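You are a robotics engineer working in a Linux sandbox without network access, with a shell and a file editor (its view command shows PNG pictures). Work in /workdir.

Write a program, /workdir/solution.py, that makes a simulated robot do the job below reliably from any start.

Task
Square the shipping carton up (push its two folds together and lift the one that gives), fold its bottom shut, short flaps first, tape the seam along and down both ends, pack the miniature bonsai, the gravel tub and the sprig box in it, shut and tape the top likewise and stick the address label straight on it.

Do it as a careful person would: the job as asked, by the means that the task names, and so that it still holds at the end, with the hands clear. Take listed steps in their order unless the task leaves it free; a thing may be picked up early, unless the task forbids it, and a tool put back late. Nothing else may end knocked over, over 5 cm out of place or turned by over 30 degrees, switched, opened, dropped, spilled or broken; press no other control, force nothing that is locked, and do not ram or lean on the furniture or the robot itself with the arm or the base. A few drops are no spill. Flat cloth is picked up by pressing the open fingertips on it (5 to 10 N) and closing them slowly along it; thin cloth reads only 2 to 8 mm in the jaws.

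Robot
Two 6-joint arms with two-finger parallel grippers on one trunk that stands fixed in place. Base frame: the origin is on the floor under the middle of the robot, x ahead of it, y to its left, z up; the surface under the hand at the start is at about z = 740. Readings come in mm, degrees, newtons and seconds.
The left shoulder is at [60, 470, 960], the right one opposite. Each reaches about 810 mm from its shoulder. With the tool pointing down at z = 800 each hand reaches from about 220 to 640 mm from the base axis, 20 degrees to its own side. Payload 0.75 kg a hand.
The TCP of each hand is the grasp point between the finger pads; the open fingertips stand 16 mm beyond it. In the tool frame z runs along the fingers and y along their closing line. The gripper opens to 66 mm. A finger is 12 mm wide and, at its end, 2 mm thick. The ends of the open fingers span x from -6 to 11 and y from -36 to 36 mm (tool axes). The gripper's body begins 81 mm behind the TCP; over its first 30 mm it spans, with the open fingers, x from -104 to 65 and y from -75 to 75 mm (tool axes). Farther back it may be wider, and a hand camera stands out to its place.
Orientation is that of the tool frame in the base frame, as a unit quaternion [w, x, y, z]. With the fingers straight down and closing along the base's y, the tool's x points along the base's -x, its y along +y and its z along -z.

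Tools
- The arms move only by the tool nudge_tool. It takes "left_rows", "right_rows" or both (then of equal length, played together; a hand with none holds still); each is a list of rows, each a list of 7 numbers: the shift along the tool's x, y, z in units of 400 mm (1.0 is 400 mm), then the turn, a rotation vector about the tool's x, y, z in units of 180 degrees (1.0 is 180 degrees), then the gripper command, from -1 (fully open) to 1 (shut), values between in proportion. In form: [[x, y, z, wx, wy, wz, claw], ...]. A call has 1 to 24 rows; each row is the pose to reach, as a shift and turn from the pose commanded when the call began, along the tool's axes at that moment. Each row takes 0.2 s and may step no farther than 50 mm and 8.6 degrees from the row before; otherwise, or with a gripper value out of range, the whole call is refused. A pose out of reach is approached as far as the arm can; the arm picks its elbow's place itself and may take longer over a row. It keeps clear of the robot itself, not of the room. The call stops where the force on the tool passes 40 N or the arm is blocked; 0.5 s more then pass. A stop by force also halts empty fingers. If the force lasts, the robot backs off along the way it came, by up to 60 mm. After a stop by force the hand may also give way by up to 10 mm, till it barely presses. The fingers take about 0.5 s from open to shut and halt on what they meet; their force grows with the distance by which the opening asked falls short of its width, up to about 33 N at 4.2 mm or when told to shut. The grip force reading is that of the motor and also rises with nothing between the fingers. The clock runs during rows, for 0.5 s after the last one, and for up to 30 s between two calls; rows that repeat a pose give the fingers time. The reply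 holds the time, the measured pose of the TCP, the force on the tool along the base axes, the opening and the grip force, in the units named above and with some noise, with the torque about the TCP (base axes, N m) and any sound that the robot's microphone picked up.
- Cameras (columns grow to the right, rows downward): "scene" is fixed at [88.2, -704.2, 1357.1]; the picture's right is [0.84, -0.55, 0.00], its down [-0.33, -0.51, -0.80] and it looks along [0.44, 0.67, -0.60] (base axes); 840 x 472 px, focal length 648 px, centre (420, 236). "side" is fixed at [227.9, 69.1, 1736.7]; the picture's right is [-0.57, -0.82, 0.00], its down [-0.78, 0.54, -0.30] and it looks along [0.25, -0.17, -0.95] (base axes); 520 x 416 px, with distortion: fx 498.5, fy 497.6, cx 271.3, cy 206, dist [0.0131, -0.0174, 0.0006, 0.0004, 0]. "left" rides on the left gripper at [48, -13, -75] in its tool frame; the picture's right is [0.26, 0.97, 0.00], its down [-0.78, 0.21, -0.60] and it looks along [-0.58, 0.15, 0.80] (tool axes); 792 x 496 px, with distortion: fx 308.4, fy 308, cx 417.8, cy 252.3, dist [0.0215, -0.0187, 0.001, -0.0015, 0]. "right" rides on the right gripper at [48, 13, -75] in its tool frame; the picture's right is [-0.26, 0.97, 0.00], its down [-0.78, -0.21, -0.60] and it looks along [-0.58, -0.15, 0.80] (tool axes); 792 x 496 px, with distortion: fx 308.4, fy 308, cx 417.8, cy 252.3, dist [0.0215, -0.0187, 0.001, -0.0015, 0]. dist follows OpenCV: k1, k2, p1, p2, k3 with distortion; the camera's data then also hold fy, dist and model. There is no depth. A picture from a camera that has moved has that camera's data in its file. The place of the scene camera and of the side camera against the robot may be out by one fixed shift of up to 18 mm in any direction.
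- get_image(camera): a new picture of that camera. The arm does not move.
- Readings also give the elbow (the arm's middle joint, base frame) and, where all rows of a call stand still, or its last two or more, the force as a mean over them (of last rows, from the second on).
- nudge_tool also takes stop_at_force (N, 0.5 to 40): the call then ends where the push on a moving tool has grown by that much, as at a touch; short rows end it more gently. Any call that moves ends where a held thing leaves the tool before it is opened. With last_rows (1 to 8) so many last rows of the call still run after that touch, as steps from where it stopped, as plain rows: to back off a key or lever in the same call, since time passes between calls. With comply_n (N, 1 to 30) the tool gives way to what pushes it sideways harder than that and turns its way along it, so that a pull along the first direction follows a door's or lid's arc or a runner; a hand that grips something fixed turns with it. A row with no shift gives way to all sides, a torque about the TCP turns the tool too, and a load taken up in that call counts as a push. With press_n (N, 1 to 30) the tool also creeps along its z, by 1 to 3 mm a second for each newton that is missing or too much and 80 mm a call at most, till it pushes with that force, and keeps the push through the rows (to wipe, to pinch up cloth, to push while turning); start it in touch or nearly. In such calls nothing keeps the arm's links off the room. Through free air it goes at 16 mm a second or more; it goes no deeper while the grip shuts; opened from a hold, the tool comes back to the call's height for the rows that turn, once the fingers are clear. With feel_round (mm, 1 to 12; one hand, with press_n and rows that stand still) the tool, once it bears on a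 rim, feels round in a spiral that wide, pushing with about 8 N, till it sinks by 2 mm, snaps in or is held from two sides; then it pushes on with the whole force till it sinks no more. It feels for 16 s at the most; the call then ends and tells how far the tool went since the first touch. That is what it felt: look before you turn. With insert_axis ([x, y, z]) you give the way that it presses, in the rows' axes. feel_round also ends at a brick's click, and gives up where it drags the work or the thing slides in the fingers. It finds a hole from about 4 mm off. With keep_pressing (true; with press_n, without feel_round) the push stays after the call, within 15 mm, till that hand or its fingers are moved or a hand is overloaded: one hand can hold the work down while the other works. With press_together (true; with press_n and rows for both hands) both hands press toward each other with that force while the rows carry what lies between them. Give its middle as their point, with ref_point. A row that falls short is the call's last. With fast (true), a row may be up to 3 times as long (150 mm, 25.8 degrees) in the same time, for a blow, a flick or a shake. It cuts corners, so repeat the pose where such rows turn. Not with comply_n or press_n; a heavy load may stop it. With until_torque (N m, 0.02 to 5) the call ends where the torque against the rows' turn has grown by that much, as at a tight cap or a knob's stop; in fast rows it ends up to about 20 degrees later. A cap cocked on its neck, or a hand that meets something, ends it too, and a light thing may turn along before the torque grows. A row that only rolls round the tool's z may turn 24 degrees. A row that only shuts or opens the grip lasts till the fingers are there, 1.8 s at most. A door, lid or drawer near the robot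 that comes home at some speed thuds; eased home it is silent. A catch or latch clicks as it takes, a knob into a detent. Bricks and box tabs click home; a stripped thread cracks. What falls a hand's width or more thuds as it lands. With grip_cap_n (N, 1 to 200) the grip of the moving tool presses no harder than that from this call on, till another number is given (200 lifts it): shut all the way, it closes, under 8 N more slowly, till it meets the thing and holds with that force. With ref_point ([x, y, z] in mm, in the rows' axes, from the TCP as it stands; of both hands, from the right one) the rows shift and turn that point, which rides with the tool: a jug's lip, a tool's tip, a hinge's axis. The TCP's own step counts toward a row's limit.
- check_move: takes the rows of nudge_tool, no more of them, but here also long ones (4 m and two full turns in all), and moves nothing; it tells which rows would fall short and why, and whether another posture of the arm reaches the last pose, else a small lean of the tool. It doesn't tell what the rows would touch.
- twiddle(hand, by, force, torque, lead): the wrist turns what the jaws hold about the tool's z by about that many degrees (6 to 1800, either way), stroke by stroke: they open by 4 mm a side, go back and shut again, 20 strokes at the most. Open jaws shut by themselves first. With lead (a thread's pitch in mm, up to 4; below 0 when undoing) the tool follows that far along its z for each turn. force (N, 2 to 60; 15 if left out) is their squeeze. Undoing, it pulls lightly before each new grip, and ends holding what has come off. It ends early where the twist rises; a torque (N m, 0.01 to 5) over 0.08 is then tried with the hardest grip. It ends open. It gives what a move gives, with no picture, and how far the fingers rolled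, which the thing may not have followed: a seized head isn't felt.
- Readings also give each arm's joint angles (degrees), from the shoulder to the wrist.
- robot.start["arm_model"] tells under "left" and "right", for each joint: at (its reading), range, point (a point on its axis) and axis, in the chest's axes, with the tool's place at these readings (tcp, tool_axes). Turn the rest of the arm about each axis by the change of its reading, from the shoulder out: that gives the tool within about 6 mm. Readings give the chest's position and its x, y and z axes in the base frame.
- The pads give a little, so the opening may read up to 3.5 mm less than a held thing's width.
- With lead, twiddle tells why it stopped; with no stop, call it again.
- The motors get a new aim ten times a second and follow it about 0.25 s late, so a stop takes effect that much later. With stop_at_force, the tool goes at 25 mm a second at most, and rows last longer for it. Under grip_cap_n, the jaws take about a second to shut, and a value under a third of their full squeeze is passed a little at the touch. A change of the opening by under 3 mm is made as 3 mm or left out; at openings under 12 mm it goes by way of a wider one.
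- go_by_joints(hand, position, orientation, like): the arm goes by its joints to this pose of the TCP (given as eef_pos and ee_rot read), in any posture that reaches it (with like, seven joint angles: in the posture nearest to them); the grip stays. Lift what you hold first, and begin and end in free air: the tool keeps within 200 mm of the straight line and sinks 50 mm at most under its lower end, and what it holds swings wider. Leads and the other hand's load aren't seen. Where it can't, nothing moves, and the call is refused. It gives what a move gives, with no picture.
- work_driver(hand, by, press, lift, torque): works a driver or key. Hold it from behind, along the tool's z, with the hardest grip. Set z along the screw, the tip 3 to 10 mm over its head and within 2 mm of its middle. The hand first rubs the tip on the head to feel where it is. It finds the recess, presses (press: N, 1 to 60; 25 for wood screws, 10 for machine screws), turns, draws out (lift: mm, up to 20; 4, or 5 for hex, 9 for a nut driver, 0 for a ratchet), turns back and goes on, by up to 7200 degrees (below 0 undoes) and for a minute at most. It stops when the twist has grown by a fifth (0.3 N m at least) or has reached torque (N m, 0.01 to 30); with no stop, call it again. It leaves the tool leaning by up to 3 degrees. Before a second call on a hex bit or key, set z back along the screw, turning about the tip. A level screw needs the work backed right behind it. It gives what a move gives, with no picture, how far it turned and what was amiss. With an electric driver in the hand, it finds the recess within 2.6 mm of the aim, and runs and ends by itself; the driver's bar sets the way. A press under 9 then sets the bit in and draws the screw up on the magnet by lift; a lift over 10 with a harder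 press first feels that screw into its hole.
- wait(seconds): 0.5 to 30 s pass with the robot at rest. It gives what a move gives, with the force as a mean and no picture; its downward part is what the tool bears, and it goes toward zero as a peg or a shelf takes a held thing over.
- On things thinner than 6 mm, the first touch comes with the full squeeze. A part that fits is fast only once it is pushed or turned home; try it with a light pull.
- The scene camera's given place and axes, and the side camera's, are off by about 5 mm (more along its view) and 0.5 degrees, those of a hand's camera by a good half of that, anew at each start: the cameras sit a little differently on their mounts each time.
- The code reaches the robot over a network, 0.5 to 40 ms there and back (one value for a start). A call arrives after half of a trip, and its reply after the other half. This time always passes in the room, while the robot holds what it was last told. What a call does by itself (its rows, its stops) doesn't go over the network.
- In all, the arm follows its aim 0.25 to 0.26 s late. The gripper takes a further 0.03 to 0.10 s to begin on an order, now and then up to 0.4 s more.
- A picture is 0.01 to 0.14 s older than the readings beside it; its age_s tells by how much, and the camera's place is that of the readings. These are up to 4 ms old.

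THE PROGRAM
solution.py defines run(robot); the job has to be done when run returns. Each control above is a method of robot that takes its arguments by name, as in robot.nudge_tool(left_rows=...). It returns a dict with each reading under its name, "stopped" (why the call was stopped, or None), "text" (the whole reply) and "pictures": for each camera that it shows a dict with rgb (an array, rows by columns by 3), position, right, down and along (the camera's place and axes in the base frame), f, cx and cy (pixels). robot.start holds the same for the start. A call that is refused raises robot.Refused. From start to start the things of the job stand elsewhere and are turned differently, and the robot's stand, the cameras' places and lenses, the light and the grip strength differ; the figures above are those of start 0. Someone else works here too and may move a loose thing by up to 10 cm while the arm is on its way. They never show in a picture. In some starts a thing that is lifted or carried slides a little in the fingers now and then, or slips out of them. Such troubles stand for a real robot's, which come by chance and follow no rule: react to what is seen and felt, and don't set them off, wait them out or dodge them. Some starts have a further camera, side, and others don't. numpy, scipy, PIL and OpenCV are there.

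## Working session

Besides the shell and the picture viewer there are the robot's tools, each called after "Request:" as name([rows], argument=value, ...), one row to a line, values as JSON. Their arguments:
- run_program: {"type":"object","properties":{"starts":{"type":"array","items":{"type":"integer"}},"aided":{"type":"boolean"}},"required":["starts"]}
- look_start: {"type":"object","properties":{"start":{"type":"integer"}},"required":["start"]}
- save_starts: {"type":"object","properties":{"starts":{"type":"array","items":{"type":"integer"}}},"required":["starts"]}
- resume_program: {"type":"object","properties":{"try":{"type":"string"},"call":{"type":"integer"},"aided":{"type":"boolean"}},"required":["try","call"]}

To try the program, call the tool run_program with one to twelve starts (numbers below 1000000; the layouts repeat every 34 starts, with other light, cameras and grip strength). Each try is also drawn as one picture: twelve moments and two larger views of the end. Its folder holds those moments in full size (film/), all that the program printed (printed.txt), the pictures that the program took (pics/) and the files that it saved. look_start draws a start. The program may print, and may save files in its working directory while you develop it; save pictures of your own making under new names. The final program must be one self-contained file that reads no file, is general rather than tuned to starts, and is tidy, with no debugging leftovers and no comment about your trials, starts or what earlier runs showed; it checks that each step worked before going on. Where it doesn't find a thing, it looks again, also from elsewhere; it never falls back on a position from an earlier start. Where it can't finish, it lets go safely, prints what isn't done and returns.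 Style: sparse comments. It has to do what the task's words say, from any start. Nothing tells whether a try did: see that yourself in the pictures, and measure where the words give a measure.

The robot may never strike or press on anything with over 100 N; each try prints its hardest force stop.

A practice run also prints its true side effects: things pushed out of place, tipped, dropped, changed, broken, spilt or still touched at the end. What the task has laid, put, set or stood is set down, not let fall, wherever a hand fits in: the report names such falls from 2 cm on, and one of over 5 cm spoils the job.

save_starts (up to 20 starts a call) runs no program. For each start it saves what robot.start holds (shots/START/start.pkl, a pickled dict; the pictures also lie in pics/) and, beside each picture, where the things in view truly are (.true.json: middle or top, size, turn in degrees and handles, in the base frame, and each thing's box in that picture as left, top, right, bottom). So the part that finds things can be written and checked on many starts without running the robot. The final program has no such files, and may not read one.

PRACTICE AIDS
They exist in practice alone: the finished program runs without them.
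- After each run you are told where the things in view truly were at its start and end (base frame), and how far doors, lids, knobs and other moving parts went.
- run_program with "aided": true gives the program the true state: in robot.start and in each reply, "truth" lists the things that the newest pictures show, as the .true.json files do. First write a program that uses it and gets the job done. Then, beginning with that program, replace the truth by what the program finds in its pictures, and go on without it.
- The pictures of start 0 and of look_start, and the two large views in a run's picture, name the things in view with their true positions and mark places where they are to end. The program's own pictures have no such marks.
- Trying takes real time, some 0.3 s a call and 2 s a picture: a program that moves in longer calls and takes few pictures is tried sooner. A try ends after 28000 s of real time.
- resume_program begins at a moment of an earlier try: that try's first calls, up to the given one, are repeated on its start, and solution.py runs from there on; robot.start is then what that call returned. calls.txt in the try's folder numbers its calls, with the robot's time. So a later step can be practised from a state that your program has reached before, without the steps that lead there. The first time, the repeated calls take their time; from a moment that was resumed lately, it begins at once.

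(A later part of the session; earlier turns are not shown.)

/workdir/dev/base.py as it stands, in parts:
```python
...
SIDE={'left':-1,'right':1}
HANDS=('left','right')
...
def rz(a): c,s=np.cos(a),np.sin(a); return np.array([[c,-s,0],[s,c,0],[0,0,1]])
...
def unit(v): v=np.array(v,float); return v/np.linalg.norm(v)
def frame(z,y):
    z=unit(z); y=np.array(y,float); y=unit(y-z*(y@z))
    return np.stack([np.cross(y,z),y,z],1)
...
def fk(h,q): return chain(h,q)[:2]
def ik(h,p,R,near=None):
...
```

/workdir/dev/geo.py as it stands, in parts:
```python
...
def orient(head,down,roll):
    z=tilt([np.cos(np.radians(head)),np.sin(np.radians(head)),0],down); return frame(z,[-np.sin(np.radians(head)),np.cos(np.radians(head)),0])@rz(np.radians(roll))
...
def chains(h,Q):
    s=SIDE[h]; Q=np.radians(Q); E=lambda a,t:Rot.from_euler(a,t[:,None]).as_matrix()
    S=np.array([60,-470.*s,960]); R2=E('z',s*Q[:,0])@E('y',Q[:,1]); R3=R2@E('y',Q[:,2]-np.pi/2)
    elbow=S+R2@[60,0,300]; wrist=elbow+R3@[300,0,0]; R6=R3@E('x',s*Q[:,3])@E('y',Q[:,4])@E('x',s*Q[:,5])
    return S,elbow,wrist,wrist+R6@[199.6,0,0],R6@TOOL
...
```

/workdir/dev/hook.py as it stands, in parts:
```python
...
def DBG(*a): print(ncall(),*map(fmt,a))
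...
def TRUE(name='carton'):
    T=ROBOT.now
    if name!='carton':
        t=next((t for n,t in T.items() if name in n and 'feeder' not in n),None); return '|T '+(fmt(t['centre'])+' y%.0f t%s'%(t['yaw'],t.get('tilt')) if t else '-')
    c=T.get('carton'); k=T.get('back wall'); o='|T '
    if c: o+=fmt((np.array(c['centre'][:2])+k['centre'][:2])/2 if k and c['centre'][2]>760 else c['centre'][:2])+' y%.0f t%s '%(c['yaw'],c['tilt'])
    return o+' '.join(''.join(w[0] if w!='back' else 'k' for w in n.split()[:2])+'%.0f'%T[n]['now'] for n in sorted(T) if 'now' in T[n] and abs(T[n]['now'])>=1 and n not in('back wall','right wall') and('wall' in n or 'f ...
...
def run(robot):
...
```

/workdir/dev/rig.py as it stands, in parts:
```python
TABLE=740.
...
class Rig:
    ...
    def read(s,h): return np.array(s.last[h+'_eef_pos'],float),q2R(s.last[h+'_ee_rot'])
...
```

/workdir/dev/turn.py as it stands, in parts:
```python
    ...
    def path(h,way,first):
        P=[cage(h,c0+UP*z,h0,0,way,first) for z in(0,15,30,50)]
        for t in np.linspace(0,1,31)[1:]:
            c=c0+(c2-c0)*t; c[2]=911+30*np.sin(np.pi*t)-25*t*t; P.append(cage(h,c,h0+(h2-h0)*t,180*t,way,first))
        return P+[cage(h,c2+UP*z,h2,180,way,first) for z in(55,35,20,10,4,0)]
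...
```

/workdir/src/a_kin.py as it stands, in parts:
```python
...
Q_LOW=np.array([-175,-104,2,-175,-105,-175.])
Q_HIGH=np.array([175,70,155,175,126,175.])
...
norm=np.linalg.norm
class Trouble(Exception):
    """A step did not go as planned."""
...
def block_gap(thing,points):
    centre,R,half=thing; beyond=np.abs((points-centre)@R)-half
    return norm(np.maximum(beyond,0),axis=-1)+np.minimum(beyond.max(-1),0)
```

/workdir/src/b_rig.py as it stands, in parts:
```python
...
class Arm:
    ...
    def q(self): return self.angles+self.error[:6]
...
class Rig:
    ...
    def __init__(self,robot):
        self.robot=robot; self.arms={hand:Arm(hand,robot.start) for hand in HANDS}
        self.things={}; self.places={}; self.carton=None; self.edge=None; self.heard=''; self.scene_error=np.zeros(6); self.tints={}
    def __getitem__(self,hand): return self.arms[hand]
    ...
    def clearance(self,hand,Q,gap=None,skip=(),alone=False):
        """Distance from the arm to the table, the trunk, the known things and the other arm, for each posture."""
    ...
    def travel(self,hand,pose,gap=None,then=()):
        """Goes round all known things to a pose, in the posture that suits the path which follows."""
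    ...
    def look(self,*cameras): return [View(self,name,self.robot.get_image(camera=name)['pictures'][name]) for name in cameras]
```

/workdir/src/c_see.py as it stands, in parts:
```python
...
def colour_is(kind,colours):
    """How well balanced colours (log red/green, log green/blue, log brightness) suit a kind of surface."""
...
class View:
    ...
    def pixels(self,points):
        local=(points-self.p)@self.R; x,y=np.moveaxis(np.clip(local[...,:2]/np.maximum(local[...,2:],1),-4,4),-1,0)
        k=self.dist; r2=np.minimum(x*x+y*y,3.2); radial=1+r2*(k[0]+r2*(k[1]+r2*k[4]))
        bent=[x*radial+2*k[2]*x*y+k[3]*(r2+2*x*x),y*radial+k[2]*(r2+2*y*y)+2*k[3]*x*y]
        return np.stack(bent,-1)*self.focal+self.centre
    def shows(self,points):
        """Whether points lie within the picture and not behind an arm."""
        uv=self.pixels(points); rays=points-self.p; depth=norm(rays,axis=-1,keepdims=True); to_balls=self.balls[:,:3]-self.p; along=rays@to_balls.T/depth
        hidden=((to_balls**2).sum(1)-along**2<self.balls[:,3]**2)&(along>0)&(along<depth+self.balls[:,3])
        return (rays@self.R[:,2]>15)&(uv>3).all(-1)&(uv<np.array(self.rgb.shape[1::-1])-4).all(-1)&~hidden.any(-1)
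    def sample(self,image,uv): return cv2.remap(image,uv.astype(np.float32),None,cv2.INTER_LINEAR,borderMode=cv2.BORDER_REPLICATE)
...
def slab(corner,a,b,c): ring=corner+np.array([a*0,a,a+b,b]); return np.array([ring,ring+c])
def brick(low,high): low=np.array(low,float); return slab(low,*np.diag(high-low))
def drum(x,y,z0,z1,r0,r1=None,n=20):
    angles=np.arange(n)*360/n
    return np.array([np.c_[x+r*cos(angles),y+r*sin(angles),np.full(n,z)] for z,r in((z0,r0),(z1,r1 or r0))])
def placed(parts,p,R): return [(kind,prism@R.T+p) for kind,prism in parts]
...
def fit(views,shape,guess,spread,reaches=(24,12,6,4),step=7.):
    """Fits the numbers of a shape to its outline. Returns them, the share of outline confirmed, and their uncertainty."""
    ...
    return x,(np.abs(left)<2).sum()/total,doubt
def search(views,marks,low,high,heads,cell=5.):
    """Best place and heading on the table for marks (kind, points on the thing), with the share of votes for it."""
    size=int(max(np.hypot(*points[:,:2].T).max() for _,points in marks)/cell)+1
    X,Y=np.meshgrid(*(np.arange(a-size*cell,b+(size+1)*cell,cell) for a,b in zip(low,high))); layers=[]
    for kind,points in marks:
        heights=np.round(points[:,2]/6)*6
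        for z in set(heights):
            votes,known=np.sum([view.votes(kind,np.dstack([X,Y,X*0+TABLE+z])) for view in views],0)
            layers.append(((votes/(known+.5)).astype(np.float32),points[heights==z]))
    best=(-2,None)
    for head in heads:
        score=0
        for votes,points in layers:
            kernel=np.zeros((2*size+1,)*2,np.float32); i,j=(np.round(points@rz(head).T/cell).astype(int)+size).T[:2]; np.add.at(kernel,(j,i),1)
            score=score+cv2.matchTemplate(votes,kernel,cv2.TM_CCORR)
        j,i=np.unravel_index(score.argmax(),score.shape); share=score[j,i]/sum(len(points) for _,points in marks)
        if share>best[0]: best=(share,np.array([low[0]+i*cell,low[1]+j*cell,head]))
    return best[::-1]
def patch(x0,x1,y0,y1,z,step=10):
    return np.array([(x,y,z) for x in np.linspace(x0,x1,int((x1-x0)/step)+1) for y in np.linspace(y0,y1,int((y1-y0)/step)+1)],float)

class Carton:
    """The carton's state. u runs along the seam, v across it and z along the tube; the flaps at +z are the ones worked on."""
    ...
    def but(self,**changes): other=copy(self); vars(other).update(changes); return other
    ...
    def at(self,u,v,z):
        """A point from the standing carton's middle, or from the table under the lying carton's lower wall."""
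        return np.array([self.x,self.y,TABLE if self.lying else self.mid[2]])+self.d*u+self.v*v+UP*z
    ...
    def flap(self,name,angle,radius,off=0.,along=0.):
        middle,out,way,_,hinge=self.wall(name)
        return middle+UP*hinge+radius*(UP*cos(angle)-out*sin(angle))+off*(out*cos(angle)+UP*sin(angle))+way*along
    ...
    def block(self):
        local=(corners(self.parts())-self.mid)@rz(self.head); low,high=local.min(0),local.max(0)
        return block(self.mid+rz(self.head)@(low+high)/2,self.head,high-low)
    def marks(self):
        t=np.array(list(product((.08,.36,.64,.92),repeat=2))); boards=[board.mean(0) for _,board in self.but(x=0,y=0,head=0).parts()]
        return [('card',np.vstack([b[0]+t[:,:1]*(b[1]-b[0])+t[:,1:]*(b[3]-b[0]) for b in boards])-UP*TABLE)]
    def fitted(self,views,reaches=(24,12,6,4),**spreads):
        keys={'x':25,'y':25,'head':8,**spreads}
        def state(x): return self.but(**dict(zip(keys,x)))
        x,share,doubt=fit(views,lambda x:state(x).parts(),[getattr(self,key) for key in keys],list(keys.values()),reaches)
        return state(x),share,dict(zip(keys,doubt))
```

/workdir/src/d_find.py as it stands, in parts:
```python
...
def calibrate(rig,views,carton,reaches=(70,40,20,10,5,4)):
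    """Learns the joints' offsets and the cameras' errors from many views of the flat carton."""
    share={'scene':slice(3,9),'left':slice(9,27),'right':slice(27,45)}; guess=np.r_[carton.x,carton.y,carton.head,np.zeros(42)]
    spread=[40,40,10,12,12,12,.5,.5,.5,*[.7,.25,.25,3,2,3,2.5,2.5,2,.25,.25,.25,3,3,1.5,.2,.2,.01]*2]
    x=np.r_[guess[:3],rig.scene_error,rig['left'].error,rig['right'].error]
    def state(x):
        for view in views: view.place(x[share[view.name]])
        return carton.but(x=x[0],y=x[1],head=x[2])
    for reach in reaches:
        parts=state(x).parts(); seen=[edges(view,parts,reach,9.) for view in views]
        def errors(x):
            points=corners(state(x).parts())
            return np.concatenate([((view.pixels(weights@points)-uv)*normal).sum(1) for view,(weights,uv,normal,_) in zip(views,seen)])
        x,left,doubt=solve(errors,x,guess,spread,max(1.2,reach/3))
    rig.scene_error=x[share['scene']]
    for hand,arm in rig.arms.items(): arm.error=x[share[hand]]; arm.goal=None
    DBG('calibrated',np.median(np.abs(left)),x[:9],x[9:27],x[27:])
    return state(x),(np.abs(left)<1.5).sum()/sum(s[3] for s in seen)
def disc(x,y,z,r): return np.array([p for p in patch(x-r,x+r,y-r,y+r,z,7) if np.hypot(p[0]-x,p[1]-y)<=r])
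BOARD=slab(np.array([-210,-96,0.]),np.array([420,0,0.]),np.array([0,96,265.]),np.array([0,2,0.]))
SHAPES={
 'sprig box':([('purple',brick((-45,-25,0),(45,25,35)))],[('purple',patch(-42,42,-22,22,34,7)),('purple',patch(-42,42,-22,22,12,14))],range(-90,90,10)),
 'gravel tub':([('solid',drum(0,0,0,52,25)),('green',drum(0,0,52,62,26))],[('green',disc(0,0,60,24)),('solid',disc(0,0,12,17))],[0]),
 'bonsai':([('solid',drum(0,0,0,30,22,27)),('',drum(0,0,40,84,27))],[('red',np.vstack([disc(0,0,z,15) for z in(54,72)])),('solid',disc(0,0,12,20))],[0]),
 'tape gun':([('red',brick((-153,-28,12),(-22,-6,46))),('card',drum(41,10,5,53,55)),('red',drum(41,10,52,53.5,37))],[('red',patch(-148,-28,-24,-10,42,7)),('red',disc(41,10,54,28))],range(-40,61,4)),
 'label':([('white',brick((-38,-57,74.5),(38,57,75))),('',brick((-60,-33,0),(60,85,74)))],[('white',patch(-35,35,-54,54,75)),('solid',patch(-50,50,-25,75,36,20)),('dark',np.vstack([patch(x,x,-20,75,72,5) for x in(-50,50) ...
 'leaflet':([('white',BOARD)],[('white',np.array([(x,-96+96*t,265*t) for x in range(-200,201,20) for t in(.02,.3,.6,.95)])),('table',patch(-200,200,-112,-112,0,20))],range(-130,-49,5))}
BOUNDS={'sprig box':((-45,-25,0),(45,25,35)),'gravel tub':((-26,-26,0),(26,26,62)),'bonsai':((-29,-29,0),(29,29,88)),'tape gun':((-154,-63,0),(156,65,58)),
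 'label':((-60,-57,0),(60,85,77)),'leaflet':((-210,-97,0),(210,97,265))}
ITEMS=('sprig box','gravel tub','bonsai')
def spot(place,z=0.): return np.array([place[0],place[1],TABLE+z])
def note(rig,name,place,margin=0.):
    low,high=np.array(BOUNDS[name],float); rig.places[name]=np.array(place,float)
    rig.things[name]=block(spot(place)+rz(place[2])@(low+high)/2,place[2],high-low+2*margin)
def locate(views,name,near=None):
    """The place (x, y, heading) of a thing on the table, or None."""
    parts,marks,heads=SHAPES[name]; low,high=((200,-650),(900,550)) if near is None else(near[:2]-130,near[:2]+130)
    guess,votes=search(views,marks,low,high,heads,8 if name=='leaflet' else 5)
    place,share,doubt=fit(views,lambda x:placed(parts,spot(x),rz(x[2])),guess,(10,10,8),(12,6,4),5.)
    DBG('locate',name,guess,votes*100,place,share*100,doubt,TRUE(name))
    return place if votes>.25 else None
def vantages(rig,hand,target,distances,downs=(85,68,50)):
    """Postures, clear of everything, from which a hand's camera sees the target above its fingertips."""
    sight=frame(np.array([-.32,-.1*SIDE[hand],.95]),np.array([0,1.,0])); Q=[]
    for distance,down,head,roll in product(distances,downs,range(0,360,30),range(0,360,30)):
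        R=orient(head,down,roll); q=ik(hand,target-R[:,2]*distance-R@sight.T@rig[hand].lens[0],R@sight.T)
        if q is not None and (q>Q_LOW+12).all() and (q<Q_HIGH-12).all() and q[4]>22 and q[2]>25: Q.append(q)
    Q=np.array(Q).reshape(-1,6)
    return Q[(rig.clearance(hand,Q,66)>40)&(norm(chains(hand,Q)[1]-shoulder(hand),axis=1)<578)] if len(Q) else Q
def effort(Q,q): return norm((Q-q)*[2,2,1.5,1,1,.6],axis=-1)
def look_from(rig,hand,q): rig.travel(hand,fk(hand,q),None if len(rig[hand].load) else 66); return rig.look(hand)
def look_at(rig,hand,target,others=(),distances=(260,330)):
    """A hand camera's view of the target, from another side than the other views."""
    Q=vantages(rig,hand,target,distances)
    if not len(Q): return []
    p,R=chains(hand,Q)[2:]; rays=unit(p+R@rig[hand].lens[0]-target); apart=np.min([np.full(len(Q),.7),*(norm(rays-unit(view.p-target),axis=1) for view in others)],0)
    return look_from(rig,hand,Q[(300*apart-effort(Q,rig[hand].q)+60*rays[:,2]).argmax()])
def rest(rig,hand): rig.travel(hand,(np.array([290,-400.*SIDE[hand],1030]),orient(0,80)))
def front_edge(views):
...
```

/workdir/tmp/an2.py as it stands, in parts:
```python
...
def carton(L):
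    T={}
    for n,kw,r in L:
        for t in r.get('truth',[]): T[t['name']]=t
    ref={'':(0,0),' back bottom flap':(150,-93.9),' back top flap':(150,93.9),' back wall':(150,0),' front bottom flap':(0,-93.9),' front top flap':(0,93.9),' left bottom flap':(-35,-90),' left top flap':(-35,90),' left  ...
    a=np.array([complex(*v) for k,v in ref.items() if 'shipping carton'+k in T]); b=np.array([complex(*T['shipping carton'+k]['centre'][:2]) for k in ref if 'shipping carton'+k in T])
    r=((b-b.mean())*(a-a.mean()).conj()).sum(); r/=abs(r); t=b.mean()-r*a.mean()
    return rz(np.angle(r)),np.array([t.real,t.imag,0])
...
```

```bash
cd /workdir
python3 - <<'E'
s=open('/workdir/src/d_find.py').read()
s=s[:s.index("def disc(")]+'''def disc(x,y,z,r): return np.array([p for p in patch(x-r,x+r,y-r,y+r,z,7) if np.hypot(p[0]-x,p[1]-y)<=r])

class Thing:
    """How a thing looks: its parts, coloured marks to search for, the headings to try and its bounds."""
    def __init__(self,parts,marks,heads,low,high): self.parts,self.marks,self.heads,self.low,self.high=parts,marks,heads,np.array(low,float),np.array(high,float)

THINGS={
 'leaflet':Thing([('white',slab(np.array([-211,-96,0.]),*np.array([[422,0,0],[0,145.5,265],[0,2,0]])))],
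    [('white',np.array([(x,145*t-96,265*t) for x in range(-200,201,20) for t in(.02,.3,.6,.95)])),('table',patch(-200,200,-112,-112,0,20))],range(-130,-49,5),(-212,-97,0),(212,97,265)),
 'tape gun':Thing([('red',brick((-152.5,-26.7,13),(-23,-9,43.5))),('card',drum(36.5,9.5,1,54,54)),('red',drum(36.5,9.5,53,54.5,38))],
    [('red',patch(-148,-28,-24,-10,42,7)),('red',disc(36,10,54,28))],range(-40,61,4),(-154,-63,0),(156,65,58)),
 'label':Thing([('white',brick((-38.3,-58,75.4),(38.3,58,75.9))),('',brick((-60,-33,0),(60,85,74)))],
    [('white',patch(-35,35,-54,54,75)),('solid',patch(-50,50,-25,75,36,20)),('dark',np.vstack([patch(x,x,-20,75,72,5) for x in(-50,50)]))],range(-140,-39,5),(-60,-57,0),(60,85,77)),
 'sprig box':Thing([('purple',brick((-45,-25,0),(45,25,35)))],[('purple',patch(-42,42,-22,22,34,7)),('purple',patch(-42,42,-22,22,12,14))],range(-90,90,10),(-45,-25,0),(45,25,35)),
 'gravel tub':Thing([('green',drum(0,0,52,62,26))],[('green',disc(0,0,60,22)),('solid',disc(0,0,12,15))],[0],(-26,-26,0),(26,26,62)),
 'bonsai':Thing([('white',drum(0,0,26.3,28.3,27)),('red',drum(0,0,49,65.4,15.4,25.7)),('red',drum(0,0,65.4,81.8,25.7,15.4))],
    [('red',np.vstack([disc(0,0,z,15) for z in(54,72)])),('solid',disc(0,0,12,20))],[0],(-28,-28,0),(28,28,87))}
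ITEMS=('sprig box','gravel tub','bonsai')
def spot(place,z=0.): return np.array([place[0],place[1],TABLE+z])
def note(rig,name,place):
    thing=THINGS[name]; rig.places[name]=np.array(place,float)
    rig.things[name]=block(spot(place)+rz(place[2])@(thing.low+thing.high)/2,place[2],thing.high-thing.low)
def locate(rig,views,name,near=None):
    """Looks for a thing all over the table, or round a known place. Tells whether it was found."""
    thing=THINGS[name]; low,high=((220,-680),(940,560)) if near is None else(near[:2]-130,near[:2]+130)
    taken=[rig.things[other] for other in('leaflet','tape gun','label') if other!=name and other in rig.places]
    guess,votes=search(views,thing.marks,low,high,thing.heads,8 if name=='leaflet' else 5,taken)
    place,share,doubt=fit(views,lambda x:placed(thing.parts,spot(x),rz(x[2])),guess,(10,10,8),(12,6,4),5.)
    found=votes>(0 if name=='sprig box' else.25) and share>.45 and doubt[:2].max()<2.5
    if not found: DBG('not found',name,guess,votes*100,place,share*100,doubt,TRUE(name))
    if found: note(rig,name,place)
    return found
def vantages(rig,hand,target,distances,downs=(85,68,50)):
    """Postures, clear of everything, from which a hand's camera sees the target above its fingertips."""
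    sight=frame(np.array([-.32,-.1*SIDE[hand],.95]),np.array([0,1.,0])); Q=[]
    for distance,down,head,roll in product(distances,downs,range(0,360,30),range(0,360,30)):
        R=orient(head,down,roll); q=ik(hand,target-R[:,2]*distance-R@sight.T@rig[hand].lens[0],R@sight.T)
        if q is not None and (q>Q_LOW+12).all() and (q<Q_HIGH-12).all() and q[4]>22 and q[2]>36: Q.append(q)
    return np.array(Q)[rig.clearance(hand,np.array(Q),66)>40] if Q else np.zeros((0,6))
def effort(Q,q): return norm((Q-q)*[2,2,1.5,1,1,.6],axis=-1)
def look_from(rig,hand,q): rig.travel(hand,fk(hand,q),66); return rig.look(hand)
def look_at(rig,hand,target,others=(),distances=(260,340)):
    """A hand camera's view of the target, from another side than the other views."""
    Q=vantages(rig,hand,target,distances)
    if not len(Q): return []
    p,R=chains(hand,Q)[2:]; rays=unit(p+R@rig[hand].lens[0]-target); apart=np.min([np.full(len(Q),.7),*(norm(rays-unit(view.p-target),axis=1) for view in others)],0)
    return look_from(rig,hand,Q[(300*apart-effort(Q,rig[hand].q)+60*rays[:,2]).argmax()])
def rest(rig,hand): rig.travel(hand,(np.array([330,-420.*SIDE[hand],1030]),orient(0,80)))
def find(rig,name,hands=HANDS):
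    """Looks for a thing where it was, then from other sides and over the rest of the table."""
    near=rig.places.get(name); views=[]
    for k,target in enumerate([near]*2*(near is not None)+[(330,220),(530,200),(400,400),(420,-50),(620,-150),(480,-480)]):
        hand='left' if target[1]>-60 and 'left' in hands else hands[-1]; views=views[-3:]+look_at(rig,hand,spot(target,30),views[-1:])
        if locate(rig,views+rig.look('scene'),name,near if k<2 else None): return rig.places[name]
    raise Trouble(f'the {name} was not found')
def expect(rig,carton): rig.carton=carton; rig.things['carton']=carton.block()
def track(rig,hands=HANDS,sure=1.2,**spreads):
    """Fits the carton to new pictures. If doubt is left, the given hands look from elsewhere."""
    guess=rig.carton; views=rig.look('scene',*HANDS)
    spreads={'shear':3,**({} if guess.lying else dict(left=6,right=6,front=6,back=6)),**spreads}
    for attempt in range(5):
        state,share,doubt=guess.fitted(views,**spreads)
        if share<.7:
            middle=np.array([guess.x,guess.y]); (x,y,head),_=search(views,guess.marks(),middle-130,middle+130,guess.head+np.arange(-40,41,5),8)
            state,share,doubt=max((state,share,doubt),guess.but(x=x,y=y,head=head).fitted(views,**spreads),key=lambda result:result[1])
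        DBG('track',len(views),state,share*100,max(doubt['x'],doubt['y']),TRUE())
        if share>.6: expect(rig,state)
        if share>.6 and max(doubt['x'],doubt['y'],2*doubt['head'])<sure: return state
        if not hands: break
        views=views+look_at(rig,hands[attempt%len(hands)],rig.things['carton'][0],views,(280,360))
    raise Trouble('the carton does not look as it should')
def front_edge(views):
    """The table's near edge as the coefficients of x over y."""
    X,Y=np.meshgrid(np.arange(170,420,4.),np.arange(-400,451,20.)); points=np.dstack([X,Y,X*0+TABLE]); votes=0
    for view in views:
        colours=view.sample(view.colours,view.pixels(points)); votes=votes+view.shows(points)*(2*colour_is('table',colours)+colour_is('card',colours)-1)
    rise=cv2.filter2D(np.clip(votes,-1,1),-1,np.r_[-np.ones(8),0,np.ones(8)][None]); rows=rise.max(1)>10; x,y=X[0,rise.argmax(1)][rows],Y[rows,0]
    if len(x)<5: raise Trouble("the table's edge was not seen")
    lines=[(slope,np.median(x-slope*y)) for slope in np.arange(-.3,.3,.01)]
    return np.array(min(lines,key=lambda line:np.median(np.abs(np.polyval(line,y)-x))))
def survey(rig):
    """Calibrates the arms on the flat carton and finds everything else."""
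    views=rig.look('scene',*HANDS); flat=Carton(0,0,0,2,True)
    rig.things={'tall things':block((720,-180,870),0,(260,700,280)),'low things':block((500,0,TABLE),0,(500,1200,180))}
    for hand in HANDS: rest(rig,hand)
    views+=rig.look('scene'); (flat.x,flat.y,flat.head),votes=search(views,flat.marks(),(280,-340),(640,120),range(-130,-29,5),8)
    if votes<.3: raise Trouble('the flat carton was not found')
    views=views[-1:]
    for hand in HANDS:
        Q=np.vstack([vantages(rig,hand,flat.at(u,v,10),(250,340)) for u,v in((-30,-70),(-30,70),(75,0),(180,-70),(180,70))]); chosen=[Q[effort(Q,rig[hand].q).argmin()]]
        Q=Q[(np.abs(Q[:,3])<75)&(np.abs(Q[:,5]-chosen[0][5])<130)]
        for _ in range(7): chosen.append(Q[np.min([effort(Q,q) for q in chosen],0).argmax()])
        while chosen: views+=look_from(rig,hand,chosen.pop(effort(np.array(chosen),rig[hand].q).argmin()))
        rest(rig,hand)
    flat,share=calibrate(rig,views,flat); DBG('share',share*100,flat,TRUE())
    if share<.8: raise Trouble('the views of the flat carton do not agree')
    for hand,place in(('right',(480,-480)),('left',(330,200)),('left',(540,200)),('left',(380,380))): views+=look_at(rig,hand,spot(place),distances=(330,400))
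    for name in THINGS:
        if not locate(rig,views,name): find(rig,name)
    rig.edge=front_edge(views); expect(rig,flat); del rig.things['tall things'],rig.things['low things']; DBG(rig.places,rig.edge*[100,1])
    X,Y=np.meshgrid(np.arange(260,560,10.),np.arange(-60,480,10.)); points=np.dstack([X,Y,X*0+TABLE])
    rig.ground=points[(X>np.polyval(rig.edge,Y)+45)&(cv2.dilate(np.uint8(sum(view.votes('table',points)[0] for view in views)>0),np.ones((7,7)))>0)]
'''
s=s.replace("    DBG('calibrated',np.median(np.abs(left)),x[:9],x[9:27],x[27:])\n","")
open('/workdir/src/d_find.py','w').write(s)
s=open('/workdir/src/c_see.py').read()
s=s.replace("def search(views,marks,low,high,heads,cell=5.):","def search(views,marks,low,high,heads,cell=5.,taken=()):")
s=s.replace("    best=(-2,None)\n    for head in heads:\n        score=0\n","    best=(-np.inf,None); barred=sum(block_gap(thing,np.dstack([X,Y,X*0+TABLE+9])[size:-size,size:-size])<10 for thing in taken)\n    for head in heads:\n        score=-1e4*barred\n")
open('/workdir/src/c_see.py','w').write(s)
s=open('/workdir/src/b_rig.py').read()
s=s.replace("self.edge=None;","self.edge=self.ground=None;")
open('/workdir/src/b_rig.py','w').write(s)
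E
cat > tmp/t9.py <<'E'
import sys; sys.path.insert(0,'/workdir')
G={}; exec(''.join(open('/workdir/dev/'+f).read() for f in('base.py','rig.py','aid.py','geo.py')),G)
np=G['np']; B=G['Box']((400,0),-90,871.5)
for a in(0,16,40,60):
    R=G['orient'](-90,12*a/60,-90); p=G['edge'](B,'l',a,R); print(a,(R.T@(p+R[:,2]*16-B.flap('l',a,76.3))).round(1),R[:,1].round(2))
print(G['orient'](-50,20,-90).round(2)); exec(open('/workdir/dev/off.py').read()); print(orient(-50,20,-90).round(2)*100)
E
python3 tmp/t9.py
```

```text
0 [  0.  -11.5  22. ] [ 0.  0. -1.]
16 [  0.  -11.2  21.4] [ 0.   0.1 -1. ]
40 [  0.  -11.   20.7] [ 0.   0.1 -1. ]
60 [  0.  -10.9  20.2] [ 0.   0.2 -1. ]
[[-0.8 -0.2  0.6]
 [-0.6  0.3 -0.7]
 [-0.  -0.9 -0.3]]
[[-77. -22.  60.]
 [-64.  26. -72.]
 [ -0. -94. -34.]]
```

```bash
cd /workdir && ls && wc -l src/*.py dev/*.py
```

```text
__pycache__
bd
dev
last
mk
mo
out
pics
runs
shots
solution.py
src
start0
tmp
   109 src/a_kin.py
   159 src/b_rig.py
   204 src/c_see.py
   121 src/d_find.py
    11 src/y_run.py
    70 dev/aid.py
   103 dev/base.py
    24 dev/cap.py
    39 dev/dry.py
    49 dev/dry2.py
   133 dev/geo.py
    25 dev/gun.py
    55 dev/hook.py
    25 dev/kin.py
    39 dev/off.py
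    23 dev/pack.py
    96 dev/rig.py
    88 dev/rig_old.py
    36 dev/shut.py
    19 dev/splay.py
    30 dev/tape.py
    25 dev/turn.py
    41 dev/x_cal.py
    21 dev/x_cap.py
     4 dev/x_dbg.py
    12 dev/x_fold.py
    29 dev/x_fr.py
    29 dev/x_gun.py
    23 dev/x_gun2.py
    23 dev/x_hull.py
    17 dev/x_ko.py
    17 dev/x_lab.py
    25 dev/x_long.py
    13 dev/x_over.py
    14 dev/x_pen.py
    20 dev/x_roll.py
    17 dev/x_short.py
    24 dev/x_splay.py
    18 dev/x_sq.py
    22 dev/x_sq2.py
     3 dev/x_t.py
    12 dev/x_tape.py
    11 dev/x_tape2.py
     6 dev/x_tape3.py
    31 dev/x_turn.py
    27 dev/x_up.py
  1942 total
```

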